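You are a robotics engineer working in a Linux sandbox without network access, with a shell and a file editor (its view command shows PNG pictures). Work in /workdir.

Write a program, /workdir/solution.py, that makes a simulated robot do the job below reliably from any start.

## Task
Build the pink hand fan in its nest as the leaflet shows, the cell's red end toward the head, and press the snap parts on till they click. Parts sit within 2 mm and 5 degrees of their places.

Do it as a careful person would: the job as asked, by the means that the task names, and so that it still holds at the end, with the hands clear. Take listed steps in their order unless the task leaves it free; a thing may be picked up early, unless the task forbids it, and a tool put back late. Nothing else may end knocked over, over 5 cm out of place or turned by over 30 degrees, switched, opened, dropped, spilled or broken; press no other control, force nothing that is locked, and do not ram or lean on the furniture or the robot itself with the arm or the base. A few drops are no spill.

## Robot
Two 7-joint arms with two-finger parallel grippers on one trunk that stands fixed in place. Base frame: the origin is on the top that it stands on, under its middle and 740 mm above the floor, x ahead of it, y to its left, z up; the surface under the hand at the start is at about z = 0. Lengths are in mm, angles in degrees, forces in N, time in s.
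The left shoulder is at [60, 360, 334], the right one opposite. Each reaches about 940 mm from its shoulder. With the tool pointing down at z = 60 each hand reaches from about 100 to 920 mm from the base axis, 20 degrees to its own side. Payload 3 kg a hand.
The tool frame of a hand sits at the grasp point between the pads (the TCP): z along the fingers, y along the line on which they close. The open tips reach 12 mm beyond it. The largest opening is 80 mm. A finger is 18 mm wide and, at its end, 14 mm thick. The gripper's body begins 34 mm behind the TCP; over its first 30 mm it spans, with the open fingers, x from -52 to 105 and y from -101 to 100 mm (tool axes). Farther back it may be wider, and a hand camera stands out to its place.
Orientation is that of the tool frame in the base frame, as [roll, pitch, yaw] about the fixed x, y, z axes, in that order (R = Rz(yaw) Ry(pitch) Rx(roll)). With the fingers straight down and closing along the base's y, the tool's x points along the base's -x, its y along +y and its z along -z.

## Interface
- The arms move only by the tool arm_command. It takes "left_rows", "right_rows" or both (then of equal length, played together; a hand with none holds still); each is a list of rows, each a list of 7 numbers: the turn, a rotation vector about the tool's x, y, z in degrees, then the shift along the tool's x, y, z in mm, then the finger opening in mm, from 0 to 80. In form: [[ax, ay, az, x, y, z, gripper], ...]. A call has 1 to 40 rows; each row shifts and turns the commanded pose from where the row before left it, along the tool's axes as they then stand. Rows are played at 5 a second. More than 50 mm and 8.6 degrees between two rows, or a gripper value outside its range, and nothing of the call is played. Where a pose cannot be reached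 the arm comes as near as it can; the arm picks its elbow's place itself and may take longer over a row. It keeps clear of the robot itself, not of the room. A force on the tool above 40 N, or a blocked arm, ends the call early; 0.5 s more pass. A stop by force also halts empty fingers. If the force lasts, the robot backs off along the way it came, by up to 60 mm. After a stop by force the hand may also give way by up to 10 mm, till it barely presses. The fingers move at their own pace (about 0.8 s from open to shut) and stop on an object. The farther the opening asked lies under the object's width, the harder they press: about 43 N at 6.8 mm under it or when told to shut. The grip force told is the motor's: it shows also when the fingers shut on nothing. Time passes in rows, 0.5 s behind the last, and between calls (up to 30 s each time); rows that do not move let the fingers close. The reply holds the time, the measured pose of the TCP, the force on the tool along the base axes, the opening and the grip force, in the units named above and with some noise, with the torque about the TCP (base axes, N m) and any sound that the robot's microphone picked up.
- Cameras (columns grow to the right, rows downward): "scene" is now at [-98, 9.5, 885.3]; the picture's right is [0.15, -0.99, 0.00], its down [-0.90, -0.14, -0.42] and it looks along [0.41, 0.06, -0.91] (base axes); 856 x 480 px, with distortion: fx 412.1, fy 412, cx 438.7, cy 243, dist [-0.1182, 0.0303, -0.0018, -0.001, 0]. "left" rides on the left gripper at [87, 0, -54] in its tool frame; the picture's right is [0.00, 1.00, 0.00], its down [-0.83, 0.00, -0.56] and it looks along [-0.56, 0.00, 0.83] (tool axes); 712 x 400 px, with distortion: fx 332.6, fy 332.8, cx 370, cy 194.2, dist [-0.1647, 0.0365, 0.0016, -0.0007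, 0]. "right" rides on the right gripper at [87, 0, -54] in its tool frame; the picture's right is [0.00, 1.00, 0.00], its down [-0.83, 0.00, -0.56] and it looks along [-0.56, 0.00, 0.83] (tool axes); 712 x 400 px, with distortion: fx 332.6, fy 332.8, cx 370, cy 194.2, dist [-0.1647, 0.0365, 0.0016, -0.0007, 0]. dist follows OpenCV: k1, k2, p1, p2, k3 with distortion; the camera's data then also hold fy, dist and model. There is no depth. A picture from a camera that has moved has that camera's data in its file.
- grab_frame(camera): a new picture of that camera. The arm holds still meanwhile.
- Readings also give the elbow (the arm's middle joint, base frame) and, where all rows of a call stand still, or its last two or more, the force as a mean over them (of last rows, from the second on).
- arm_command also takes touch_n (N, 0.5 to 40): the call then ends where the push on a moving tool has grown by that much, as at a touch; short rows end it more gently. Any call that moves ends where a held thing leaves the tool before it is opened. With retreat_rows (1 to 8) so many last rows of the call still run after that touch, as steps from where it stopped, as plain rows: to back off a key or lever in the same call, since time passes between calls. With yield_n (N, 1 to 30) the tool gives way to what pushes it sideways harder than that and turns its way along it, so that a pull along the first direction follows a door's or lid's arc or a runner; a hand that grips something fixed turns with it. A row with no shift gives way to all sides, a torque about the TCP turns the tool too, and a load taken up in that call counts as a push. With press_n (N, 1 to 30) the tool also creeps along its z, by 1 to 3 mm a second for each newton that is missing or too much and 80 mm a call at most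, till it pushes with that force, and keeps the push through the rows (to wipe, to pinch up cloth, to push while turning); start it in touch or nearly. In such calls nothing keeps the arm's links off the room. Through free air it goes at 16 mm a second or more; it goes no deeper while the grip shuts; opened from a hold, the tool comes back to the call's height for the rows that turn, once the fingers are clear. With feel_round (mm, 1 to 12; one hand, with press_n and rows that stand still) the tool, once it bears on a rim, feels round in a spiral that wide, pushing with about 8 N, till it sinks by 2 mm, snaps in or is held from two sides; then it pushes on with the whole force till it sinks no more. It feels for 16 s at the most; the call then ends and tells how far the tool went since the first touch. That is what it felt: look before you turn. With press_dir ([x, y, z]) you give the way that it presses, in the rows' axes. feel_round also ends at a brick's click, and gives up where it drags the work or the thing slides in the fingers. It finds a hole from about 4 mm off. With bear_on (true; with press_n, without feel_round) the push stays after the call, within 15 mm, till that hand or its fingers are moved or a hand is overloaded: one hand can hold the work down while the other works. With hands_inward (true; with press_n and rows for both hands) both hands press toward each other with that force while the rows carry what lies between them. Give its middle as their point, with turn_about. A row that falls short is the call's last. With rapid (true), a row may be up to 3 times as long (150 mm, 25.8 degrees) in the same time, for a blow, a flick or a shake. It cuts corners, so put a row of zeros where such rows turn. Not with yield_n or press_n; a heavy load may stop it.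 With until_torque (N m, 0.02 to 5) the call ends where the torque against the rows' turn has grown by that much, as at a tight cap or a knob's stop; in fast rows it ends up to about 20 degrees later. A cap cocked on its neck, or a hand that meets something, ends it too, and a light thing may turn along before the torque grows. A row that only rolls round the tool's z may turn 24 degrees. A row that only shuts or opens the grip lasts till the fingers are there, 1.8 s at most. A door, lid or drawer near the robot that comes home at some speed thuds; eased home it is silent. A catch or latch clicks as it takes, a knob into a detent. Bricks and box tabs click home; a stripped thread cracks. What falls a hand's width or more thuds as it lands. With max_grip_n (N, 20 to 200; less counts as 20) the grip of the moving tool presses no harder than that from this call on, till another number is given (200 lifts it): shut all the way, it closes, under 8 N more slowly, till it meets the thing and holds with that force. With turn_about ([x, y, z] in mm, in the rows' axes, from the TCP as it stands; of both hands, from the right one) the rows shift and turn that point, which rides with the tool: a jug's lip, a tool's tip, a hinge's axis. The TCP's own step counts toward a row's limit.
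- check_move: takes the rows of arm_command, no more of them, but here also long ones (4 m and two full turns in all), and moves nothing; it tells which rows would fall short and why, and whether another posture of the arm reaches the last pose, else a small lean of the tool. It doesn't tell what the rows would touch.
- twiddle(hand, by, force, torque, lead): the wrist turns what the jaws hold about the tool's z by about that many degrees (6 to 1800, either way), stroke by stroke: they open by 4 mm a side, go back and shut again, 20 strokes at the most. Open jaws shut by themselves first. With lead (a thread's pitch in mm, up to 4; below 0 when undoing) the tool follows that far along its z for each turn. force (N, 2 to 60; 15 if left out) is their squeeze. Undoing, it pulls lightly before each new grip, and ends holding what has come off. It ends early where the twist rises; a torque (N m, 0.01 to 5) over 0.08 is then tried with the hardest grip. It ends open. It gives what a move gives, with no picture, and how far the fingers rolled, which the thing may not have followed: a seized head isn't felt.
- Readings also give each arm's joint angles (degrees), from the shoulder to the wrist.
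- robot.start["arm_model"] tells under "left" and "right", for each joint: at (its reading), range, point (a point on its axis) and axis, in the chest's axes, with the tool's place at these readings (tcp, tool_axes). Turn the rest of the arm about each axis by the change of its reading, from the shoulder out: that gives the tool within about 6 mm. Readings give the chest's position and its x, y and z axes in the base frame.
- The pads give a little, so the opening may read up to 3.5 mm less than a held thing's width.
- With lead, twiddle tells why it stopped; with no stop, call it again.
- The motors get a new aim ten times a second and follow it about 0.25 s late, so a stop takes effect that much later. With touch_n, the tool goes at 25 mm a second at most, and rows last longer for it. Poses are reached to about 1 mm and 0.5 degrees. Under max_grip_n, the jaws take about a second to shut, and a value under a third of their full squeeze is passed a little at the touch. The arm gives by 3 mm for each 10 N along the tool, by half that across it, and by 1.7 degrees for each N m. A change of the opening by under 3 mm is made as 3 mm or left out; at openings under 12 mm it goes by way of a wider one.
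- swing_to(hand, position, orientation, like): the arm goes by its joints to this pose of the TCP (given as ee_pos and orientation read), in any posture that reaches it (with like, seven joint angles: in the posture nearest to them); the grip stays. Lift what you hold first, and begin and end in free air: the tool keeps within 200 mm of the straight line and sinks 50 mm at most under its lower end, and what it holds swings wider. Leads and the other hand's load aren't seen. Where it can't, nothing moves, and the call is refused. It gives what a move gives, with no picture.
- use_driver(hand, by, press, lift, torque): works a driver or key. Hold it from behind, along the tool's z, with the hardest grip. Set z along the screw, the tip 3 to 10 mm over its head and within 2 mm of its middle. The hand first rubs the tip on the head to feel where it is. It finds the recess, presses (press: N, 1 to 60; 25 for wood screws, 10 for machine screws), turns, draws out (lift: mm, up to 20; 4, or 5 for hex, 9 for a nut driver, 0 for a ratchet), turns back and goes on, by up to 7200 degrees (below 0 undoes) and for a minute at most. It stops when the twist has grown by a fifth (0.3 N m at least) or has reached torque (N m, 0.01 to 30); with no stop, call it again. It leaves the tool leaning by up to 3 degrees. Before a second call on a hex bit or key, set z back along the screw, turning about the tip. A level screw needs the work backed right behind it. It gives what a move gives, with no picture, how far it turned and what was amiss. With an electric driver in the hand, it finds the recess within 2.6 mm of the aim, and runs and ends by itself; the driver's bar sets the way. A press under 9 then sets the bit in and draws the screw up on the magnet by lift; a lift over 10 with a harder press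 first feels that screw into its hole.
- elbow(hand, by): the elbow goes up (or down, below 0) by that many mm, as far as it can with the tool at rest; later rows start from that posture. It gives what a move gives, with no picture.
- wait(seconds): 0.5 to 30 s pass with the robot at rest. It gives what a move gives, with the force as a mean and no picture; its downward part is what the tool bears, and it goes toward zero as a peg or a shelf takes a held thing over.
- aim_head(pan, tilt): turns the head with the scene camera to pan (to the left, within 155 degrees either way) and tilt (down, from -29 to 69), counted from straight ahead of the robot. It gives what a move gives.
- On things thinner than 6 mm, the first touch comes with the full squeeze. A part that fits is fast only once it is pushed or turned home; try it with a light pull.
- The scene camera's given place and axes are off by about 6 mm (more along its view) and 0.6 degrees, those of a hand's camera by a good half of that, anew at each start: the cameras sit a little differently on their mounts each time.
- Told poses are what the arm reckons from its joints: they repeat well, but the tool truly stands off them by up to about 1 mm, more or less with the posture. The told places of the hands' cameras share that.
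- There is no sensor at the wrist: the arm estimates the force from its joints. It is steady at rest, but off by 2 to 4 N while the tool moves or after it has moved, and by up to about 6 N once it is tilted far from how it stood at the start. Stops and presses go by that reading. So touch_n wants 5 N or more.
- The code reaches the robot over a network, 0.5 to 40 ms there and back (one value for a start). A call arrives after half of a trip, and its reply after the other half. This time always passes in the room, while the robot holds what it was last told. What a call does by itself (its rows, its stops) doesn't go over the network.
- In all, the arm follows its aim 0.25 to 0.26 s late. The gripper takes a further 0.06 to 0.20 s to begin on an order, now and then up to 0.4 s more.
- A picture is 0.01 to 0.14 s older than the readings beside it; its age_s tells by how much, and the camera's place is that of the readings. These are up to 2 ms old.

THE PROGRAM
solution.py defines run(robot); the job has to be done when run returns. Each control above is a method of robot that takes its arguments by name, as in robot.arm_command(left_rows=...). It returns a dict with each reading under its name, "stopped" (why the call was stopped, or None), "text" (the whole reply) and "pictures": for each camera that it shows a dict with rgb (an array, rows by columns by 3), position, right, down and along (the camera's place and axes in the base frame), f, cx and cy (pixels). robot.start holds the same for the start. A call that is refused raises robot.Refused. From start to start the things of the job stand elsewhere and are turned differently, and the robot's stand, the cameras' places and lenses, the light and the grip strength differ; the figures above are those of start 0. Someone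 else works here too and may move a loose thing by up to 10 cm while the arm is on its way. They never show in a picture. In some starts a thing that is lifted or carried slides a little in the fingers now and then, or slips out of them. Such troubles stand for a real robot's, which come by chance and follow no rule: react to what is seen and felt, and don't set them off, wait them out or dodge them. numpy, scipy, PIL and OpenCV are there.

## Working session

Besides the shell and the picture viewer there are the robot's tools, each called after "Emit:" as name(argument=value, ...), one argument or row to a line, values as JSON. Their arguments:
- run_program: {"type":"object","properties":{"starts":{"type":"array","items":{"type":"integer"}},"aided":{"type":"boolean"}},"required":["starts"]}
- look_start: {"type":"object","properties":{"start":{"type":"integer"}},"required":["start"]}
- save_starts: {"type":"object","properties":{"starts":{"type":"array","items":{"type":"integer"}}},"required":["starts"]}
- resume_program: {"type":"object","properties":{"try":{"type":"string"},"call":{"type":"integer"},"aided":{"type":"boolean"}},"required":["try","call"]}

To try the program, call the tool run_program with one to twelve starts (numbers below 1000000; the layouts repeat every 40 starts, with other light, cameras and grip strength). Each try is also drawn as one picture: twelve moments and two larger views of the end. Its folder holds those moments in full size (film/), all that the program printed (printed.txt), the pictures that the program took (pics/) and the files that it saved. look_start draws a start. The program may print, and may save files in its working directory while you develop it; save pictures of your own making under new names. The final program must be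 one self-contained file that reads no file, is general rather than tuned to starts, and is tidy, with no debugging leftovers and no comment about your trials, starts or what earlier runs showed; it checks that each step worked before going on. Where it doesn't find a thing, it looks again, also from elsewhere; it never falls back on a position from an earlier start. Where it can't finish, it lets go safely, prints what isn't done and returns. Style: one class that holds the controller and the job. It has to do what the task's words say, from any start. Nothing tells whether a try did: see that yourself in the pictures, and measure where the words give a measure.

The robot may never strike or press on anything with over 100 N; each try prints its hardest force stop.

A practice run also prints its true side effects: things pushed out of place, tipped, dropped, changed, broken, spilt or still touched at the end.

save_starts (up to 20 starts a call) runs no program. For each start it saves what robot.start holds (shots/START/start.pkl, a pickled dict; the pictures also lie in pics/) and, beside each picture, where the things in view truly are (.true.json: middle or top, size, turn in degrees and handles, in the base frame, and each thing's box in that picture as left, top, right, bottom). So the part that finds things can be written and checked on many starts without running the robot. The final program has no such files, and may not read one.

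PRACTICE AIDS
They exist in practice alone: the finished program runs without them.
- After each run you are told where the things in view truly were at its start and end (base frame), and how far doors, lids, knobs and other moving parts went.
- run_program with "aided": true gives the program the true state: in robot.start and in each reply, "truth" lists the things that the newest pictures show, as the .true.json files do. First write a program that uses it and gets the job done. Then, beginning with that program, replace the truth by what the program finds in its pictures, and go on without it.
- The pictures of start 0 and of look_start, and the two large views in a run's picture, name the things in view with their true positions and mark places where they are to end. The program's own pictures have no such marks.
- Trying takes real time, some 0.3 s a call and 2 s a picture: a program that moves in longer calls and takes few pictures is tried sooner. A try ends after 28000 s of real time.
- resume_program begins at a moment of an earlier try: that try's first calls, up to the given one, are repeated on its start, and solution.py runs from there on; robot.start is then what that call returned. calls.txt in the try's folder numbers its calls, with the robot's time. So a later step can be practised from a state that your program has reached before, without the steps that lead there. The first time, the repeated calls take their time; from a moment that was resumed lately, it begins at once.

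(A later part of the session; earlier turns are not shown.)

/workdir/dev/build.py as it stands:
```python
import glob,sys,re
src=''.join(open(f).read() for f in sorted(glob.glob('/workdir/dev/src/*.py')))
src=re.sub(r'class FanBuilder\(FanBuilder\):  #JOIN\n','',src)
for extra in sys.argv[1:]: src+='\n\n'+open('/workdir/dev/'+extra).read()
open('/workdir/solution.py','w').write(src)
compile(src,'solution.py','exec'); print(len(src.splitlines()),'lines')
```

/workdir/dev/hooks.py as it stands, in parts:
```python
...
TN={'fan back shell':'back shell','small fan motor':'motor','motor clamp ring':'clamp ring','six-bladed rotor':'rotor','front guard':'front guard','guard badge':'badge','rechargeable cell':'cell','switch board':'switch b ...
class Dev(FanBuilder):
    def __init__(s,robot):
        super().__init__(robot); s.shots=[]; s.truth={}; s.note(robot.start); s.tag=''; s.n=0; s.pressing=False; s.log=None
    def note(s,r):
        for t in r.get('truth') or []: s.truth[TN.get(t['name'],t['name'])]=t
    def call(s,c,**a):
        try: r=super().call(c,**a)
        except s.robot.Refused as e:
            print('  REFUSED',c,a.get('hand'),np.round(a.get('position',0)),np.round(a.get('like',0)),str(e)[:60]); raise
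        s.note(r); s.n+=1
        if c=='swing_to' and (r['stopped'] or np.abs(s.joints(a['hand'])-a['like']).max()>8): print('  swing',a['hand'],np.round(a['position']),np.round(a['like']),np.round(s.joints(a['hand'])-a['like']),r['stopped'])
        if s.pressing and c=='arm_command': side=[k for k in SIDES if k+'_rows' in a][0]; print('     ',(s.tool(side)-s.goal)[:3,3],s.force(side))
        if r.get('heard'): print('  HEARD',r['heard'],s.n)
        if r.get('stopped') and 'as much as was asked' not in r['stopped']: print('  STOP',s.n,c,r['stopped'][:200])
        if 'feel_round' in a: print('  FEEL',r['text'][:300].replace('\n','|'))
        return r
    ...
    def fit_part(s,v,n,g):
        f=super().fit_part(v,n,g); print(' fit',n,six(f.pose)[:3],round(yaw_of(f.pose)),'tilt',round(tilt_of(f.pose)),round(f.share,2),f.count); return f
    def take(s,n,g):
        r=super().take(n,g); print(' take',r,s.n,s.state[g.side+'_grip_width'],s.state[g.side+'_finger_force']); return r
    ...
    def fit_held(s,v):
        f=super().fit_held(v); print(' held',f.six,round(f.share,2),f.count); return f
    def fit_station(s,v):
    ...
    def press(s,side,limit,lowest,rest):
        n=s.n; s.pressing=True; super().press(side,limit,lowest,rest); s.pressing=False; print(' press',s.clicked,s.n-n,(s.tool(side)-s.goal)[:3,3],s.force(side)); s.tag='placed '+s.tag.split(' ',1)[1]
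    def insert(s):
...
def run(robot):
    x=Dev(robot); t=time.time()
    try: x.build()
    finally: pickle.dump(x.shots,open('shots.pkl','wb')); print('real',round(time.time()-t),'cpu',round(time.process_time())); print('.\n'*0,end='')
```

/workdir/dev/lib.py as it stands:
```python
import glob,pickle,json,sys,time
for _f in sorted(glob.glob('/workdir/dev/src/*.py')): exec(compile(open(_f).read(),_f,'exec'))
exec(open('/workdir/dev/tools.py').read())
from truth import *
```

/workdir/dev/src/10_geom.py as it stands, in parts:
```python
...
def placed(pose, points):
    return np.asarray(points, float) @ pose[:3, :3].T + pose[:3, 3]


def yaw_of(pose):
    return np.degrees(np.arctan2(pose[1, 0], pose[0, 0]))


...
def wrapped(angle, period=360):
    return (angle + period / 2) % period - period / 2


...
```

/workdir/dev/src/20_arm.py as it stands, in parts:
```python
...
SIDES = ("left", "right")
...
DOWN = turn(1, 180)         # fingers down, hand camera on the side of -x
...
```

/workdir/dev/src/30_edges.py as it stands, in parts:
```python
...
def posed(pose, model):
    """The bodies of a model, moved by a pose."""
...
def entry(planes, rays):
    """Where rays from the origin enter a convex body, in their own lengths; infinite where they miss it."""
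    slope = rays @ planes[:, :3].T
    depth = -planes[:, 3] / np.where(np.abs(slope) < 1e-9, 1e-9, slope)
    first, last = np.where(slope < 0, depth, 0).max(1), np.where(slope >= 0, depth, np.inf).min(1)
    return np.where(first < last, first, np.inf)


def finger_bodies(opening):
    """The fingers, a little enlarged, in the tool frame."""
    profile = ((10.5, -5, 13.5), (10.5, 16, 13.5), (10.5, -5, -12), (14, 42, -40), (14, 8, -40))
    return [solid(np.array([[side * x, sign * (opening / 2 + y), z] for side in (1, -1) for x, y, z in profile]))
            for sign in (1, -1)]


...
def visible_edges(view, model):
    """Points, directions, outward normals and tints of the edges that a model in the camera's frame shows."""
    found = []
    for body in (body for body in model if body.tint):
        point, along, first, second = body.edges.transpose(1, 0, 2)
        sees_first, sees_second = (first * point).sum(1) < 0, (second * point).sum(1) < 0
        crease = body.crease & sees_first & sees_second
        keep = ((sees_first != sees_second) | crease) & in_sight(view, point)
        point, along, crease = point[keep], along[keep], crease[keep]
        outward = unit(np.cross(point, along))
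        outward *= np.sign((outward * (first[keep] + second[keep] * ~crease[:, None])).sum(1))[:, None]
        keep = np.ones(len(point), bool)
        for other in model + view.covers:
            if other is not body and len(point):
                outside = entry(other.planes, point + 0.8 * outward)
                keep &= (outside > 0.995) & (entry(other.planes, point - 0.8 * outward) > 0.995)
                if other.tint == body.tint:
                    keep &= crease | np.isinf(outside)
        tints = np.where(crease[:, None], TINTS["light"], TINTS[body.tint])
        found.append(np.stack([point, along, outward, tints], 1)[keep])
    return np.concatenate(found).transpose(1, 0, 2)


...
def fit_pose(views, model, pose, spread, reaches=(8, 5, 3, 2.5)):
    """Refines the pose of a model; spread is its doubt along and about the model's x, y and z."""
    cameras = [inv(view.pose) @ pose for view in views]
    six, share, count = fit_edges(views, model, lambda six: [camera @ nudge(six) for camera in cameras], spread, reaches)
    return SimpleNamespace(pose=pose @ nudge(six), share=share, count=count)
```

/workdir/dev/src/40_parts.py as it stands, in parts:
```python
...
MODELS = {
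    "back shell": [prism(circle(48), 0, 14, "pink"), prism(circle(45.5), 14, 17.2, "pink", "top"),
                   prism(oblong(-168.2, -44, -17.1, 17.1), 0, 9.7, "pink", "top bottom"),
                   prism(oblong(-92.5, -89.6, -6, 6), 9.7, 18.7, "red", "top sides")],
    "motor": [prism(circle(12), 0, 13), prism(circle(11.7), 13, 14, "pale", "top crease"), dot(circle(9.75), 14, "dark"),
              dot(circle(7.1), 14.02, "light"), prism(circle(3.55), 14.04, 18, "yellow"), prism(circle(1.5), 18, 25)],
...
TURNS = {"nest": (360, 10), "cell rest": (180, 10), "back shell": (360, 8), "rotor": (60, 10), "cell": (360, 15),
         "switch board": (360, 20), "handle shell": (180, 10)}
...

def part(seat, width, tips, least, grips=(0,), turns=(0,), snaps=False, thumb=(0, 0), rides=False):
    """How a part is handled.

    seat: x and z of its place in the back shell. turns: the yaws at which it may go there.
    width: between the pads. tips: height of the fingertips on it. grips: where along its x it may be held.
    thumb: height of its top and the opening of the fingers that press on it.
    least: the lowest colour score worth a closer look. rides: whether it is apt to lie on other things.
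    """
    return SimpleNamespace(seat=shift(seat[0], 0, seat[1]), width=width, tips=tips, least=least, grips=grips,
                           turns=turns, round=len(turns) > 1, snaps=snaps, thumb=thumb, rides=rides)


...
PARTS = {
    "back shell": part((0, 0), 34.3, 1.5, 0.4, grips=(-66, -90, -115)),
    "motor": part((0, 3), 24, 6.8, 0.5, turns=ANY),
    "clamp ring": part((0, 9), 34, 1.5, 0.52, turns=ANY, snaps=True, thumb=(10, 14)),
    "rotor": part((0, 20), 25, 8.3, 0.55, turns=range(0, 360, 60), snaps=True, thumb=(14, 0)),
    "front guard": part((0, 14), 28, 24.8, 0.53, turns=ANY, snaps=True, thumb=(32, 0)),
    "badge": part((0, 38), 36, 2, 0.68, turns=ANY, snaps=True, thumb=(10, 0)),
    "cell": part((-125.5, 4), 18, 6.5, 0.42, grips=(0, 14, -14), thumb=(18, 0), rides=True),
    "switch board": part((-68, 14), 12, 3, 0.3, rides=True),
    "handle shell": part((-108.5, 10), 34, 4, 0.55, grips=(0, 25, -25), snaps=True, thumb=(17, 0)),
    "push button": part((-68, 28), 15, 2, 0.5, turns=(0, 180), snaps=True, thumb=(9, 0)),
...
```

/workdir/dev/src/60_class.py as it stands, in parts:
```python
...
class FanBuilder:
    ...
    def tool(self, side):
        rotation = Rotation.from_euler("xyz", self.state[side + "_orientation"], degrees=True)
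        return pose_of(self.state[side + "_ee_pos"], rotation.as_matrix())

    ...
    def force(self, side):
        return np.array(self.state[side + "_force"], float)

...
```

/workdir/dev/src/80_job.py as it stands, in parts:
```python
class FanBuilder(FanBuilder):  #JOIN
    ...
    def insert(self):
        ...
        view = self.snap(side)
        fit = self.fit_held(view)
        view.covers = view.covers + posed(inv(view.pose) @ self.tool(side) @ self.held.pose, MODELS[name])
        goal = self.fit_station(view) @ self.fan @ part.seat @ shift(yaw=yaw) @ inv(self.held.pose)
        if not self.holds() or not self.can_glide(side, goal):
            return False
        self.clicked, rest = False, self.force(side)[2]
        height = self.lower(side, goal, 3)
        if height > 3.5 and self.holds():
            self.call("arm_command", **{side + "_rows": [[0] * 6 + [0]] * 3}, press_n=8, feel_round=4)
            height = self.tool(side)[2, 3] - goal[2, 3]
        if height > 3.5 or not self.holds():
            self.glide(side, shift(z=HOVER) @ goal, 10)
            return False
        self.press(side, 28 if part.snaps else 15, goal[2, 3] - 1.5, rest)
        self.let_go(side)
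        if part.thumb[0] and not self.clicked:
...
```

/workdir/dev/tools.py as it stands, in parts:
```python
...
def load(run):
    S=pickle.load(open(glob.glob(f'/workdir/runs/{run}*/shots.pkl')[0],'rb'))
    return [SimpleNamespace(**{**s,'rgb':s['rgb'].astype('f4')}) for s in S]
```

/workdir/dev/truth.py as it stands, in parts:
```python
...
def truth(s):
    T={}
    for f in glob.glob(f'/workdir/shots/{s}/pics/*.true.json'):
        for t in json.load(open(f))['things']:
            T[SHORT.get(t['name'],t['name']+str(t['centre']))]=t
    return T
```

View /workdir/pics/a.png

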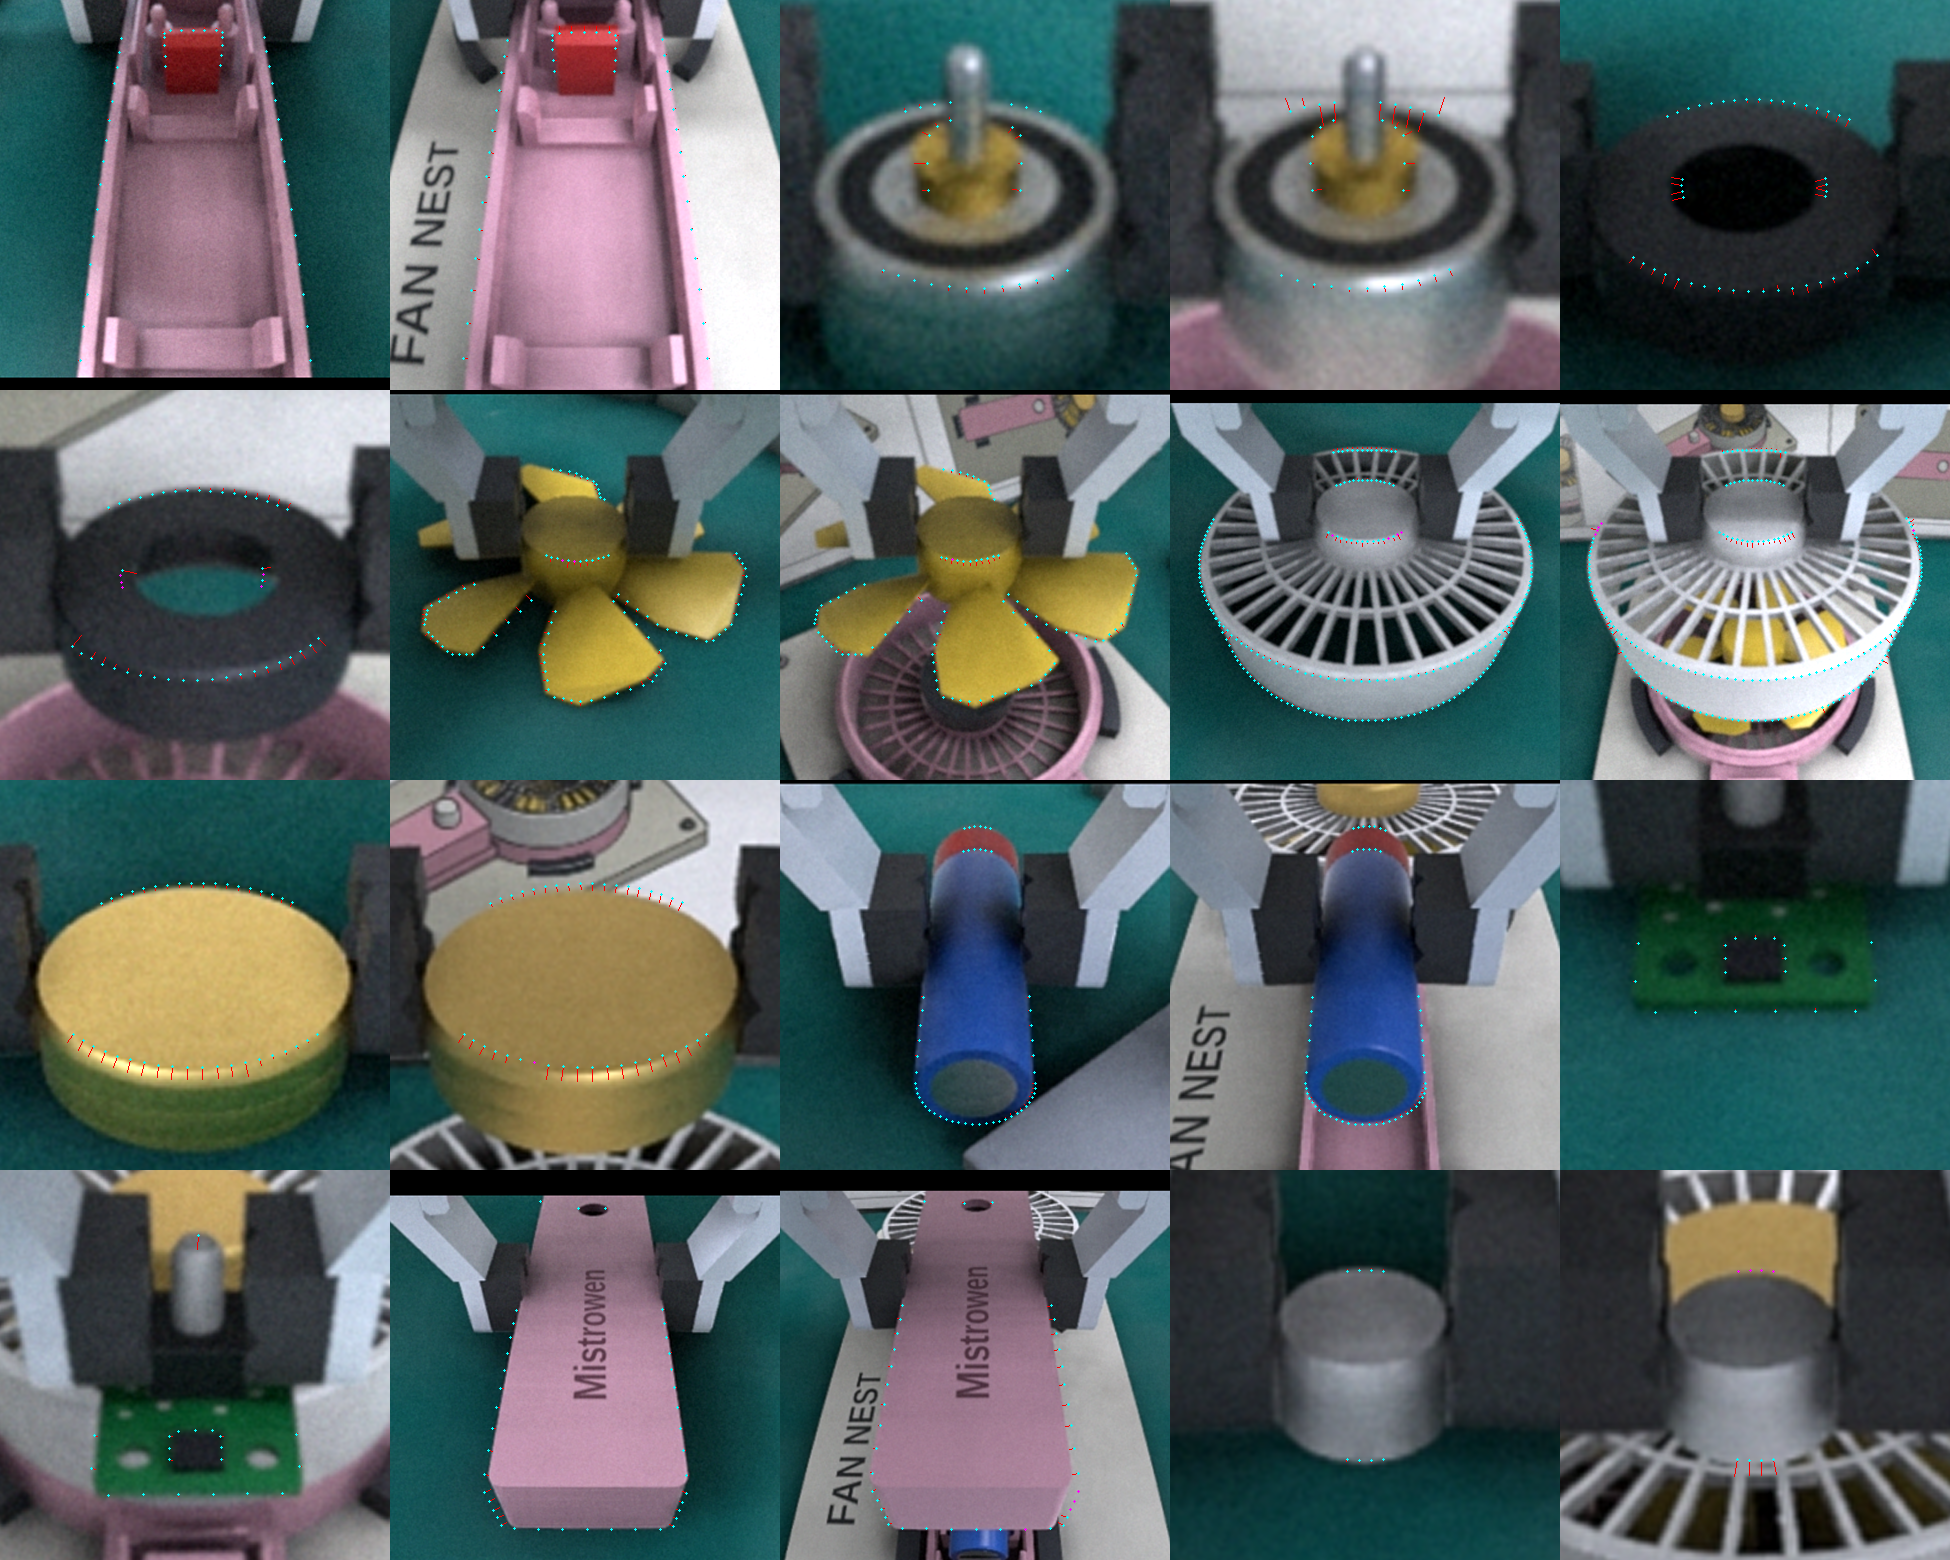

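```bash
cd /workdir/dev; python - <<'E'
p='src/30_edges.py'; s=open(p).read()
s=s.replace("keep &= (outside > 0.995) & (entry(other.planes, point - 0.8 * outward) > 0.995)","keep &= np.minimum(outside, entry(other.planes, point - 0.8 * outward)) > 1 - 2 / norm(point, axis=1)")
s=s.replace("profile = ((10.5, -5, 13.5), (10.5, 16, 13.5), (10.5, -5, -12), (14, 42, -40), (14, 8, -40))","profile = ((10.5, -1.5, 13.5), (10.5, 16, 13.5), (10.5, -1.5, -12), (14, 42, -40), (14, 8, -40))")
open(p,'w').write(s)
p='src/40_parts.py'; s=open(p).read()
s=s.replace('''def part(seat, width, tips, least, grips=(0,), turns=(0,), snaps=False, thumb=(0, 0), rides=False):''','''def part(seat, width, tips, least, grips=(0,), turns=(0,), snaps=0, thumb=(0, 0), rides=False):''')
s=s.replace("    thumb: height","    snaps: how far it stands proud of its seat before it clicks in, if it does.\n    thumb: height")
s=s.replace("snaps=True","snaps=1.5")
s=s.replace('"cell": part((-125.5, 4), 18, 6.5, 0.42, grips=(0, 14, -14), thumb=(18, 0), rides=True)','"cell": part((-125.5, 4.6), 18, 6.5, 0.42, grips=(0, 14, -14), snaps=5.2, thumb=(18, 0), rides=True)')
s=s.replace('"handle shell": part((-108.5, 10)','"handle shell": part((-108.5, 10.2)')
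open(p,'w').write(s)
p='src/80_job.py'; s=open(p).read()
s=s.replace("height > 3.5","height > part.snaps + 2")
open(p,'w').write(s)
p='hooks.py'; s=open(p).read()
s=s.replace("print(' held',f.six,round(f.share,2),f.count); return f","print(' held',f.six,round(f.share,2),f.count,s.rel()); return f")
s=s.replace("round(f.share,2),f.count); return f\n    def glide","round(f.share,2),f.count,s.rel()); return f\n    def rel(s):\n        t=s.truth.get(s.held.name)\n        return t and ('TRUE',placed(inv(s.tool(s.held.side)),t['centre']).round(1).tolist(),t['tilt'],round(wrapped(t['yaw']+90-yaw_of(s.tool(s.held.side)@DOWN),180)))\n    def glide")
s=s.replace("if s.pressing and c=='arm_command': side=[k for k in SIDES if k+'_rows' in a][0]; print('     ',(s.tool(side)-s.goal)[:3,3],s.force(side))","if s.pressing and c=='arm_command': side=[k for k in SIDES if k+'_rows' in a][0]; s.plog.append('%.1f/%.0f'%((s.tool(side)-s.goal)[2,3],s.force(side)[2]))")
s=s.replace("n=s.n; s.pressing=True;","n=s.n; s.plog=[]; s.pressing=True;").replace("print(' press',s.clicked,s.n-n,(s.tool(side)-s.goal)[:3,3],s.force(side))","print(' press',s.clicked,' '.join(s.plog),(s.tool(side)-s.goal)[:2,3])")
s=s.replace("        if r.get('heard'): print","        if r.get('heard') and not s.pressing: print")
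s=s.replace("print('real',round(time.time()-t),'cpu',round(time.process_time())); print('.\\n'*0,end='')","print('real',round(time.time()-t),'cpu',round(time.process_time()))")
# keep the tool reply short: log to a file
s=s.replace("class Dev(FanBuilder):","import builtins\nLOG=open('log.txt','w')\ndef print(*a,**k):\n    builtins.print(*a,file=LOG,flush=True)\n    if str(a[0]).startswith(('The fan','Stopped','real')): builtins.print(*a)\nclass Dev(FanBuilder):")
open(p,'w').write(s)
E
cat > t.py <<'E'
from lib import *
S=load('012'); ims=[]
for n in PARTS:
    for t in ('gripped ','over '):
        v=[v for v in S if v.tag==t+n][0]; v.covers=posed(inv(v.pose)@v.tool,finger_bodies(v.w))
        P=v.tool@v.held['pose']
        f=fit_pose([v],MODELS[n],P,[2,2,0.02,0.01,0.01,1 if n in TURNS else .01],(10,6,4,2.5))
        print(t,n,(inv(v.tool)@f.pose)[:3,3],round(f.share,2),f.count)
E
python t.py; cd ..;  python dev/build.py hooks.py
```

```text
gripped  back shell [-66.74   0.26  13.46] 0.93 42
over  back shell [-69.17   0.02  13.47] 0.93 42
gripped  motor [ 0.14  0.63 18.49] 0.88 111
over  motor [-0.21  0.06 18.49] 0.67 84
gripped  clamp ring [ 0.35  1.17 14.02] 0.76 74
over  clamp ring [ 0.03 -0.48 14.  ] 0.34 33
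gripped  rotor [-0.66  0.78 21.  ] 0.62 69
over  rotor [-0.6   0.42 21.  ] 0.48 54
gripped  front guard [-0.11 -0.25 37.22] 0.79 178
over  front guard [-0.05  0.16 37.22] 0.73 163
gripped  badge [ 0.71  0.3  13.9 ] 0.62 33
over  badge [ 1.42  0.62 13.9 ] 0.53 28
gripped  cell [-0.28  0.3  18.61] 0.97 70
over  cell [-0.66  0.37 18.63] 0.93 67
gripped  switch board [-0.37  0.08 15.1 ] 0.9 35
over  switch board [-0.19 -0.21 15.1 ] 0.67 26
gripped  handle shell [ 0.29 -0.51 16.02] 0.66 41
over  handle shell [ 0.43  0.32 16.02] 0.36 22
gripped  push button [-0.12  0.15 13.4 ] 1.0 23
over  push button [ 1.68  1.92 13.41] 0.35 8
1356 lines
```

Emit:
run_program(
  starts=[25,24,22,20],
  aided=true,
)

```text
start 25: the program ran to its end; ended at 207 s after 203 calls; force stops 0; side effects: none; picture: runs/013_start25/film.png
truly, at the start (base frame, mm): fan back shell middle [358.0, 191.0, 10.0], turned -86.0 degrees; small fan motor middle [130.0, -263.0, 13.0], turned -141.0 degrees; switch board middle [208.0, 170.0, 10.0], turned -58.0 degrees; motor clamp ring middle [563.0, -244.0, 5.0], turned 42.0 degrees; six-bladed rotor middle [146.0, -56.0, 7.0], turned -12.0 degrees; front guard middle [522.0, 414.0, 16.0], turned -87.0 degrees; guard badge middle [307.0, -348.0, 5.0], turned 127.0 degrees; rechargeable cell middle [327.0, -66.0, 9.0], turned 109.0 degrees; handle shell middle [287.0, 329.0, 9.0], turned -87.0 degrees; push button middle [404.0, -271.0, 5.0], turned -164.0 degrees; hand fan leaflet middle [600.0, 45.0, 133.0], turned -93.0 degrees; cell rest middle [288.0, -135.0, 9.0], turned -90.0 degrees; unfinished fan middle [381.0, -463.0, 34.0], turned -93.0 degrees
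truly, at the end (base frame, mm): fan back shell middle [353.0, 30.0, 20.0], turned -90.0 degrees; small fan motor middle [130.0, -263.0, 13.0], turned -141.0 degrees; switch board middle [208.0, 170.0, 10.0], turned -58.0 degrees; motor clamp ring middle [563.0, -244.0, 5.0], turned 42.0 degrees; six-bladed rotor middle [146.0, -56.0, 7.0], turned -12.0 degrees; front guard middle [522.0, 414.0, 16.0], turned -87.0 degrees; guard badge middle [307.0, -348.0, 5.0], turned 127.0 degrees; rechargeable cell middle [327.0, -66.0, 9.0], turned 109.0 degrees; handle shell middle [287.0, 329.0, 9.0], turned -87.0 degrees; push button middle [404.0, -271.0, 5.0], turned -164.0 degrees
Stopped: the motor was not found or can't be reached. Not fitted: motor, clamp ring, rotor, front guard, badge, cell, switch board, handle shell, push button.
real 144 cpu 32

start 24: the program ran to its end; ended at 707 s after 559 calls; force stops 0; side effects: none; picture: runs/013_start24/film.png
truly, at the start (base frame, mm): fan back shell middle [299.0, 273.0, 10.0], turned -83.0 degrees; small fan motor middle [166.0, -115.0, 13.0], turned 106.0 degrees; switch board middle [308.0, -251.0, 10.0], turned 131.0 degrees; motor clamp ring middle [115.0, 44.0, 5.0], turned -153.0 degrees; six-bladed rotor middle [422.0, -45.0, 7.0], turned 117.0 degrees; front guard middle [491.0, 475.0, 16.0], turned -93.0 degrees; guard badge middle [217.0, -257.0, 5.0], turned -108.0 degrees; rechargeable cell middle [199.0, 80.0, 9.0], turned -178.0 degrees; handle shell middle [300.0, 497.0, 9.0], turned 139.0 degrees; push button middle [426.0, -222.0, 5.0], turned 144.0 degrees; hand fan leaflet middle [623.0, 116.0, 133.0], turned -90.0 degrees; unfinished fan middle [381.0, -363.0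, 34.0], turned -93.0 degrees; cell rest middle [288.0, -35.0, 9.0], turned -90.0 degrees
truly, at the end (base frame, mm): fan back shell middle [353.0, 130.0, 20.0], turned -90.0 degrees; six-bladed rotor middle [414.0, 130.0, 37.0], turned 150.0 degrees; front guard middle [413.0, 130.0, 40.0], turned -124.0 degrees; guard badge middle [413.0, 130.0, 53.0], turned -93.0 degrees; rechargeable cell middle [287.0, 130.0, 24.0], turned -89.0 degrees; handle shell middle [305.0, 130.0, 29.0], turned -90.0 degrees; push button middle [345.0, 131.0, 43.0], turned -171.0 degrees
The fan is built.
real 645 cpu 64

start 22: the program ran to its end; ended at 317 s after 281 calls; force stops 0; side effects: none; picture: runs/013_start22/film.png
truly, at the start (base frame, mm): fan back shell middle [379.0, 176.0, 10.0], turned -84.0 degrees; small fan motor middle [194.0, -5.0, 13.0], turned 111.0 degrees; switch board middle [341.0, -333.0, 10.0], turned 46.0 degrees; motor clamp ring middle [156.0, -156.0, 5.0], turned 75.0 degrees; six-bladed rotor middle [474.0, -228.0, 7.0], turned -79.0 degrees; front guard middle [241.0, 363.0, 16.0], turned -143.0 degrees; guard badge middle [298.0, -341.0, 5.0], turned 56.0 degrees; rechargeable cell middle [426.0, -112.0, 9.0], turned 109.0 degrees; handle shell middle [176.0, 179.0, 9.0], turned -7.0 degrees; push button middle [296.0, -64.0, 5.0], turned 166.0 degrees; hand fan leaflet middle [617.0, 68.0, 133.0], turned -89.0 degrees; unfinished fan middle [381.0, -463.0, 34.0], turned -93.0 degrees; unfinished fan middle [466.0, -547.0, 34.0], turned -87.0 degrees; unfinished fan middle [291.0, -549.0, 34.0], turned -85.0 degrees; unfinished fan middle [466.0, -628.0, 34.0], turned -92.0 degrees; unfinished fan middle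 [291.0, -622.0, 34.0], turned -94.0 degrees
truly, at the end (base frame, mm): fan back shell middle [353.0, 30.0, 20.0], turned -90.0 degrees; switch board middle [341.0, -333.0, 10.0], turned 46.0 degrees; motor clamp ring middle [413.0, 29.0, 24.0], turned 165.0 degrees; six-bladed rotor middle [413.0, 29.0, 37.0], turned -89.0 degrees; front guard middle [241.0, 363.0, 16.0], turned -143.0 degrees; guard badge middle [298.0, -341.0, 5.0], turned 56.0 degrees; rechargeable cell middle [426.0, -112.0, 9.0], turned 109.0 degrees; handle shell middle [176.0, 179.0, 9.0], turned -7.0 degrees; push button middle [296.0, -64.0, 5.0], turned 166.0 degrees
Stopped: the front guard was not found or can't be reached. Not fitted: front guard, badge, cell, switch board, handle shell, push button.
real 241 cpu 42

start 20: the program ran to its end; ended at 352 s after 346 calls; force stops 0; side effects: hf motor is still touched; picture: runs/013_start20/film.png
truly, at the start (base frame, mm): fan back shell middle [319.0, 152.0, 10.0], turned -94.0 degrees; small fan motor middle [118.0, -174.0, 13.0], turned -112.0 degrees; switch board middle [345.0, -116.0, 10.0], turned 83.0 degrees; motor clamp ring middle [380.0, -180.0, 5.0], turned 97.0 degrees; six-bladed rotor middle [335.0, -390.0, 7.0], turned 110.0 degrees; front guard middle [380.0, 350.0, 16.0], turned -14.0 degrees; guard badge middle [519.0, -299.0, 5.0], turned 118.0 degrees; rechargeable cell middle [385.0, -249.0, 9.0], turned -27.0 degrees; handle shell middle [189.0, 291.0, 9.0], turned 180.0 degrees; push button middle [152.0, -297.0, 5.0], turned -110.0 degrees; hand fan leaflet middle [577.0, -20.0, 133.0], turned -90.0 degrees; unfinished fan middle [331.0, -513.0, 34.0], turned -93.0 degrees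; unfinished fan middle [416.0, -597.0, 34.0], turned -87.0 degrees
truly, at the end (base frame, mm): fan back shell middle [302.0, -20.0, 20.0], turned -90.0 degrees; small fan motor middle [348.0, 360.0, 649.0], turned -42.0 degrees; switch board middle [345.0, -116.0, 10.0], turned 83.0 degrees; motor clamp ring middle [380.0, -180.0, 5.0], turned 97.0 degrees; six-bladed rotor middle [335.0, -390.0, 7.0], turned 110.0 degrees; front guard middle [380.0, 350.0, 16.0], turned -14.0 degrees; guard badge middle [519.0, -299.0, 5.0], turned 118.0 degrees; rechargeable cell middle [385.0, -249.0, 9.0], turned -27.0 degrees; handle shell middle [189.0, 291.0, 9.0], turned 180.0 degrees; push button middle [152.0, -297.0, 5.0], turned -110.0 degrees
Stopped: the motor was not found or can't be reached. Not fitted: motor, clamp ring, rotor, front guard, badge, cell, switch board, handle shell, push button.
real 250 cpu 44
```

```bash
cd /workdir/runs; for s in 25 22 20; do echo "#### $s"; sed -n '3p' 013_start$s/log.txt | cut -c1-200; tail -n +4 013_start$s/log.txt | cut -c1-150 | uniq | awk -v s=$s 'BEGIN{p=0} /===== (motor|front)/{ if ((s==22 && $2=="front") || (s!=22 && $2=="motor")) p=1} p' | head -48; done
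```

```text
#### 25
survey 40 shell(416,192) guard(522,412) rotor(148,-56) badge(308,-348) shell(288,328) rest(290,-136) ring(568,-246) motor(132,-264) button(406,-272) cell(332,-66) board(214,172)
===== motor 80 120.6
 grip motor ('left', 571, 'aside', 40, -120, 24, [52, 38, 29, 122, 0, 6, -47]) 0.9
  REFUSED swing_to left [ 134. -260.   68.] [ 52.  38.  29. 122.  -0.   6. -47.] it found no way there; nothing moved
 grip motor ('left', 573, 'aside', 40, -120, 26, [69, 35, 14, 126, 2, -5, -41]) 0.8
  REFUSED swing_to left [ 133. -259.   68.] [ 69.  35.  14. 126.   2.  -5. -41.] it found no way there; nothing moved
 grip motor ('left', 593, 'aside', 40, -150, 24, [78, 35, 2, 112, 43, 32, -107]) 0.8
  REFUSED swing_to left [ 136. -262.   68.] [  78.   35.    2.  112.   43.   32. -107.] it found no way there; nothing moved
  REFUSED swing_to left [ 139. -248.   78.] [ 78.  32.   3. 117.  32.  27. -89.] it found no way there; nothing moved
  REFUSED swing_to left [ 136. -262.   68.] [  78.   35.    2.  112.   43.   32. -107.] it found no way there; nothing moved
  REFUSED swing_to left [ 139. -248.   78.] [ 75.  32.   6. 117.  29.  27. -87.] it found no way there; nothing moved
  REFUSED swing_to left [ 140. -240.   83.] [ 76.  30.   6. 119.  25.  25. -79.] it found no way there; nothing moved
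  REFUSED swing_to left [ 136. -262.   68.] [  78.   35.    2.  112.   43.   32. -107.] it found no way there; nothing moved
 grip motor ('left', 596, 'aside', 40, -150, 26, [75, 38, 3, 105, 35, 45, -101]) 0.8
  REFUSED swing_to left [ 137. -264.   68.] [  75.   38.    3.  105.   35.   45. -101.] it found no way there; nothing moved
  REFUSED swing_to left [ 148. -234.   88.] [ 77.  32.   1. 112.  27.  42. -93.] it found no way there; nothing moved
  REFUSED swing_to left [ 158. -205.  109.] [ 78.  25.  -0. 120.  19.  40. -85.] it found no way there; nothing moved
  REFUSED swing_to left [ 137. -264.   68.] [  75.   38.    3.  105.   35.   45. -101.] it found no way there; nothing moved
  REFUSED swing_to left [ 155. -215.  103.] [ 72.  27.   6. 117.  18.  40. -85.] it found no way there; nothing moved
 grip motor ('left', 593, 'aside', 40, -120, 26, [78, 35, 3, 114, 50, 28, -85]) 0.8
  REFUSED swing_to left [ 136. -261.   68.] [ 78.  35.   3. 114.  50.  28. -85.] it found no way there; nothing moved
  REFUSED swing_to left [ 148. -230.   91.] [ 73.  29.   6. 118.  31.  33. -83.] it found no way there; nothing moved
  REFUSED swing_to left [ 142. -246.   79.] [ 77.  32.   3. 116.  41.  31. -85.] it found no way there; nothing moved
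  REFUSED swing_to left [ 136. -261.   68.] [ 78.  35.   3. 114.  50.  28. -85.] it found no way there; nothing moved
  REFUSED swing_to left [ 145. -237.   85.] [ 73.  30.   7. 117.  34.  32. -83.] it found no way there; nothing moved
  REFUSED swing_to left [ 141. -249.  116.] [ 77.  27.   3. 117.  40.  33. -81.] it found no way there; nothing moved
 grip motor ('left', 603, 'aside', 40, -150, 26, [47, 40, 33, 122, 2, 8, -79]) 0.7
  REFUSED swing_to left [ 135. -260.   68.] [ 47.  40.  33. 122.   2.   8. -79.] it found no way there; nothing moved
  REFUSED swing_to left [ 140. -249.   77.] [ 53.  35.  28. 121.   7.  16. -79.] it found no way there; nothing moved
  REFUSED swing_to left [ 135. -260.   68.] [ 47.  40.  33. 122.   2.   8. -79.] it found no way there; nothing moved
  REFUSED swing_to left [ 140. -248.   77.] [ 53.  35.  27. 121.   7.  16. -79.] it found no way there; nothing moved
  REFUSED swing_to left [ 135. -260.   68.] [ 47.  40.  33. 122.   2.   8. -79.] it found no way there; nothing moved
 grip motor ('left', 626, 'aside', 33, -90, 26, [54, 38, 27, 124, 0, 1, -19]) 0.7
  REFUSED swing_to left [ 134. -260.   68.] [ 54.  38.  27. 124.  -0.   1. -19.] it found no way there; nothing moved
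  REFUSED swing_to left [ 134. -260.  108.] [ 51.  32.  30. 126.   1.   5. -19.] it found no way there; nothing moved
  REFUSED swing_to left [ 134. -260.   68.] [ 54.  38.  27. 124.  -0.   1. -19.] it found no way there; nothing moved
 grip motor ('right', 740, 'aside', 40, -120, 24, [25, 24, 38, 159, 152, -29, 31]) 0.7
  REFUSED swing_to right [ 134. -260.   68.] [ 25.  24.  38. 159. 152. -29.  31.] it found no way there; nothing moved
  route right [ 134. -260.   68.] None 4 0.4
 grip motor ('right', 747, 'aside', 40, -150, 26, [38, 21, -15, 160, -152, -27, -33]) 0.7
  REFUSED swing_to right [ 137. -264.   68.] [  38.   21.  -15.  160. -152.  -27.  -33.] it found no way there; nothing moved
  route right [ 137. -264.   68.] None 4 0.3
 grip motor ('right', 751, 'aside', 40, -150, 24, [65, 22, -30, 159, -152, -28, -23]) 0.7
  REFUSED swing_to right [ 136. -262.   68.] [  65.   22.  -30.  159. -152.  -28.  -23.] it found no way there; nothing moved
  route right [ 136. -262.   68.] None 3 0.3
 grip motor ('right', 764, 'aside', 40, -120, 26, [49, 23, 26, 159, 152, -29, 41]) 0.6
  REFUSED swing_to right [ 133. -259.   68.] [ 49.  23.  26. 159. 152. -29.  41.] it found no way there; nothing moved
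  route right [ 133. -259.   68.] None 5 0.6
 grip motor ('right', 794, 'aside', 40, -120, 26, [67, 24, -28, 157, -156, -30, -43]) 0.7
#### 22
survey 40 shell(435,181) guard(241,361) rotor(475,-227) badge(299,-339) shell(177,181) rest(289,-135) ring(157,-155) motor(195,-5) button(297,-63) cell(429,-109) board(343,-333)
===== front guard 185 251.1
 grip front guard ('right', 196, 'direct', 44, 135, 0, [64, 54, 17, 75, -17, 54, -51]) 0.3
  REFUSED swing_to right [241. 361.  87.] [ 64.  54.  17.  75. -17.  54. -51.] it found no way there; nothing moved
  REFUSED swing_to right [245. 338. 183.] [ 59.  42.  21.  82. -16.  59. -47.] it found no way there; nothing moved
  REFUSED swing_to right [241. 361.  87.] [ 64.  54.  17.  75. -17.  54. -51.] it found no way there; nothing moved
  REFUSED swing_to right [243. 344. 159.] [ 62.  44.  18.  81. -14.  57. -49.] it found no way there; nothing moved
  route right [241. 361.  87.] 3 5 0.1
  REFUSED swing_to right [243. 344. 159.] [ 62.  44.  18.  81. -14.  57. -49.] it found no way there; nothing moved
 grip front guard ('right', 160, 'direct', 44, 120, 0, [62, 54, 19, 75, -19, 54, -35]) 0.2
  route right [241. 361.  87.] None 0 1.3
 grip front guard ('right', 160, 'direct', 44, 150, 0, [62, 54, 19, 75, -19, 54, -65]) 0.2
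  route right [241. 361.  87.] None 0 1.4
 grip front guard ('right', 526, 'aside', 44, 120, 12, [74, 48, 1, 86, 13, 39, -55]) 2.3
  REFUSED swing_to right [243. 353. 138.] [ 70.  43.   5.  85.   8.  46. -55.] it found no way there; nothing moved
  REFUSED swing_to right [243. 359.  87.] [ 74.  48.   1.  86.  13.  39. -55.] it found no way there; nothing moved
  REFUSED swing_to right [243. 352. 138.] [ 70.  43.   5.  85.   8.  47. -55.] it found no way there; nothing moved
  REFUSED swing_to right [243. 359.  87.] [ 74.  48.   1.  86.  13.  39. -55.] it found no way there; nothing moved
  REFUSED swing_to right [243. 358. 158.] [ 72.  41.   3.  86.  10.  45. -53.] it found no way there; nothing moved
  route right [243. 359.  87.] 3 5 0.1
  REFUSED swing_to right [243. 358. 118.] [ 73.  45.   1.  86.  12.  42. -55.] it found no way there; nothing moved
 grip front guard ('right', 521, 'aside', 44, 150, 12, [74, 51, -1, 79, 17, 49, -87]) 2.3
 fit front guard [241.04 363.08   0.05] 0 tilt 0 0.77 233
 grip front guard ('right', 168, 'direct', 44, -180, 0, [63, 55, 19, 74, -19, 54, -95]) 0.5
  REFUSED swing_to right [241. 363.  87.] [ 63.  55.  19.  74. -19.  54. -95.] it found no way there; nothing moved
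  REFUSED swing_to right [242. 360. 127.] [ 68.  48.   8.  77.   4.  54. -87.] it found no way there; nothing moved
  REFUSED swing_to right [241. 363.  87.] [ 63.  55.  19.  74. -19.  54. -95.] it found no way there; nothing moved
  REFUSED swing_to right [242. 359. 161.] [ 68.  45.   9.  77.   2.  57. -85.] it found no way there; nothing moved
  REFUSED swing_to right [241. 363.  87.] [ 63.  55.  19.  74. -19.  54. -95.] it found no way there; nothing moved
 grip front guard ('right', 184, 'direct', 44, 165, 0, [61, 55, 21, 74, -21, 55, -79]) 0.5
  REFUSED swing_to right [241. 363.  87.] [ 61.  55.  21.  74. -21.  55. -79.] it found no way there; nothing moved
  REFUSED swing_to right [243. 318.  99.] [ 63.  45.  15.  89. -15.  49. -81.] it found no way there; nothing moved
 grip front guard ('right', 166, 'direct', 44, -150, 0, [63, 55, 19, 74, -19, 54, -125]) 0.5
  REFUSED swing_to right [241. 363.  87.] [  63.   55.   19.   74.  -19.   54. -125.] it found no way there; nothing moved
  REFUSED swing_to right [242. 319.  99.] [  62.   45.   15.   89.  -16.   49. -103.] it found no way there; nothing moved
  REFUSED swing_to right [243. 296. 105.] [ 65.  40.  11.  95. -12.  47. -93.] it found no way there; nothing moved
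  REFUSED swing_to right [242. 319. 199.] [  62.   36.   16.   87.  -12.   59. -105.] it found no way there; nothing moved
  REFUSED swing_to right [243. 296. 205.] [ 60.  32.  17.  93. -12.  57. -93.] it found no way there; nothing moved
  REFUSED swing_to right [241. 363.  87.] [  63.   55.   19.   74.  -19.   54. -125.] it found no way there; nothing moved
 grip front guard ('right', 170, 'direct', 44, -165, 0, [61, 55, 21, 74, -21, 55, -109]) 0.6
  REFUSED swing_to right [241. 363.  87.] [  61.   55.   21.   74.  -21.   55. -109.] it found no way there; nothing moved
  REFUSED swing_to right [243. 296. 180.] [ 62.  34.  16.  94. -13.  54. -89.] it found no way there; nothing moved
  REFUSED swing_to right [242. 341. 118.] [  62.   47.   18.   82.  -17.   54. -103.] it found no way there; nothing moved
  REFUSED swing_to right [242. 318. 149.] [ 60.  41.  19.  89. -17.  54. -95.] it found no way there; nothing moved
  REFUSED swing_to right [241. 363.  87.] [  61.   55.   21.   74.  -21.   55. -109.] it found no way there; nothing moved
  REFUSED swing_to right [242. 340. 168.] [  60.   43.   20.   82.  -17.   58. -103.] it found no way there; nothing moved
 grip front guard ('right', 174, 'direct', 44, -120, 0, [63, 55, 19, 74, -19, 54, -155]) 0.5
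  REFUSED swing_to right [241. 363.  87.] [  63.   55.   19.   74.  -19.   54. -155.] it found no way there; nothing moved
  REFUSED swing_to right [242. 329. 209.] [  59.   38.   21.   84.  -15.   61. -111.] it found no way there; nothing moved
#### 20
survey 41 shell(379,146) guard(381,350) rotor(333,-388) badge(517,-298) shell(191,290) rest(237,-186) ring(379,-180) motor(117,-174) button(153,-298) cell(385,-250) board(343,-116)
===== motor 82 118.1
 grip motor ('left', 85, 'direct', 40, -75, 0, [84, 25, 0, 129, 0, 26, 9]) 0.7
 fit motor [ 138.02 -231.64   -0.  ] 0 tilt 0 0.99 153
 grip motor ('left', 26, 'direct', 40, -105, 0, [83, 32, -1, 116, 1, 32, -23]) 0.2
  REFUSED swing_to left [ 138. -232.   69.] [ 83.  32.  -1. 116.   1.  32. -23.] it found no way there; nothing moved
  REFUSED swing_to left [ 133. -217.   69.] [ 83.  30.  -1. 120.   1.  30. -15.] it found no way there; nothing moved
  REFUSED swing_to left [ 128. -203.   69.] [ 84.  28.  -0. 123.   0.  29.  -7.] it found no way there; nothing moved
  REFUSED swing_to left [ 138. -232.   69.] [ 83.  32.  -1. 116.   1.  32. -23.] it found no way there; nothing moved
  REFUSED swing_to left [ 130. -210.   69.] [ 83.  29.  -0. 121.   0.  30. -11.] it found no way there; nothing moved
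  REFUSED swing_to left [ 134. -221.  109.] [ 83.  25.  -1. 120.   1.  35. -17.] it found no way there; nothing moved
 grip motor ('left', 28, 'direct', 40, -120, 0, [82, 32, 1, 116, -1, 32, -37]) 0.2
  REFUSED swing_to left [ 138. -232.   69.] [ 82.  32.   1. 116.  -1.  32. -37.] it found no way there; nothing moved
  REFUSED swing_to left [ 134. -221.   69.] [ 81.  30.   1. 119.  -1.  31. -27.] it found no way there; nothing moved
  REFUSED swing_to left [ 131. -210.   69.] [ 81.  29.   2. 121.  -2.  29. -17.] it found no way there; nothing moved
  REFUSED swing_to left [ 138. -232.   69.] [ 82.  32.   1. 116.  -1.  32. -37.] it found no way there; nothing moved
  REFUSED swing_to left [ 132. -215.   69.] [ 83.  30.   0. 120.  -0.  30. -23.] it found no way there; nothing moved
  REFUSED swing_to left [ 135. -223.  109.] [ 80.  26.   2. 119.  -2.  35. -29.] it found no way there; nothing moved
 grip motor ('left', 31, 'direct', 40, -135, 0, [83, 32, -1, 116, 1, 32, -53]) 0.2
  REFUSED swing_to left [ 138. -232.   69.] [ 83.  32.  -1. 116.   1.  32. -53.] it found no way there; nothing moved
  REFUSED swing_to left [ 130. -207.   69.] [ 82.  29.   1. 122.  -1.  29. -19.] it found no way there; nothing moved
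  REFUSED swing_to left [ 135. -223.   69.] [ 82.  31.   1. 118.  -1.  31. -41.] it found no way there; nothing moved
  REFUSED swing_to left [ 133. -215.   69.] [ 84.  30.  -1. 120.   1.  30. -31.] it found no way there; nothing moved
  REFUSED swing_to left [ 133. -215.  169.] [ 85.  18.  -2. 121.   1.  42. -31.] it found no way there; nothing moved
  REFUSED swing_to left [ 130. -207.  169.] [ 82.  17.   1. 122.  -1.  41. -19.] it found no way there; nothing moved
 grip motor ('left', 32, 'direct', 40, -150, 0, [82, 32, 1, 116, -1, 32, -67]) 0.2
  REFUSED swing_to left [ 138. -232.   69.] [ 82.  32.   1. 116.  -1.  32. -67.] it found no way there; nothing moved
  REFUSED swing_to left [ 133. -215.   69.] [ 81.  30.   1. 120.  -1.  30. -37.] it found no way there; nothing moved
  REFUSED swing_to left [ 130. -207.   69.] [ 83.  29.   0. 122.  -0.  29. -23.] it found no way there; nothing moved
  REFUSED swing_to left [ 135. -223.   69.] [ 83.  31.  -0. 118.   0.  31. -53.] it found no way there; nothing moved
  REFUSED swing_to left [ 133. -215.  169.] [ 80.  18.   3. 121.  -1.  42. -37.] it found no way there; nothing moved
  REFUSED swing_to left [ 135. -223.  169.] [ 83.  19.  -1. 119.   0.  42. -53.] it found no way there; nothing moved
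 grip motor ('left', 44, 'direct', 40, -90, 0, [82, 32, 1, 116, -1, 32, -7]) 0.2
  REFUSED swing_to left [ 138. -232.   69.] [ 82.  32.   1. 116.  -1.  32.  -7.] it found no way there; nothing moved
  REFUSED swing_to left [ 135. -223.  169.] [ 81.  19.   2. 119.  -1.  42.  -7.] it found no way there; nothing moved
  REFUSED swing_to left [ 138. -232.   69.] [ 82.  32.   1. 116.  -1.  32.  -7.] it found no way there; nothing moved
  REFUSED swing_to left [ 144. -211.  129.] [ 81.  22.   0. 122.  -0.  36.  -7.] it found no way there; nothing moved
  REFUSED swing_to left [ 144. -211.  189.] [ 81.  16.   0. 121.  -0.  44.  -7.] it found no way there; nothing moved
  REFUSED swing_to left [ 138. -232.   69.] [ 82.  32.   1. 116.  -1.  32.  -7.] it found no way there; nothing moved
 grip motor ('left', 450, 'aside', 40, -90, 12, [79, 30, 3, 125, 1, 13, -9]) 0.7
 fit motor [ 138.03 -231.44   -0.  ] 0 tilt 0 0.94 146
 grip motor ('left', 441, 'aside', 40, -90, 12, [79, 30, 3, 125, 1, 13, -9]) 0.8
 take True 108 22.5 29.2
 lower 0.1 [[0.1, 0.6, -0.4], [0.1, -0.5, 0.1], [0.2, 0.4, -0.1], [-0.0, 0.0, 8.1]] [0.6 0.7 1.5] 113
 aside motor [ 113.11 -219.74  -90.  ]
 grip motor ('left', 26, 'direct', 40, -90, 0, [84, 30, 0, 120, 0, 30, -5]) 0.2
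  REFUSED swing_to left [ 113. -220.   69.] [ 84.  30.   0. 120.  -0.  30.  -5.] it found no way there; nothing moved
  REFUSED swing_to left [ 113. -218.   68.] [ 83.  29.   2. 124.  -1.  21.  -5.] it found no way there; nothing moved
  REFUSED swing_to left [ 113. -220.   69.] [ 84.  30.   0. 120.  -0.  30.  -5.] it found no way there; nothing moved
```

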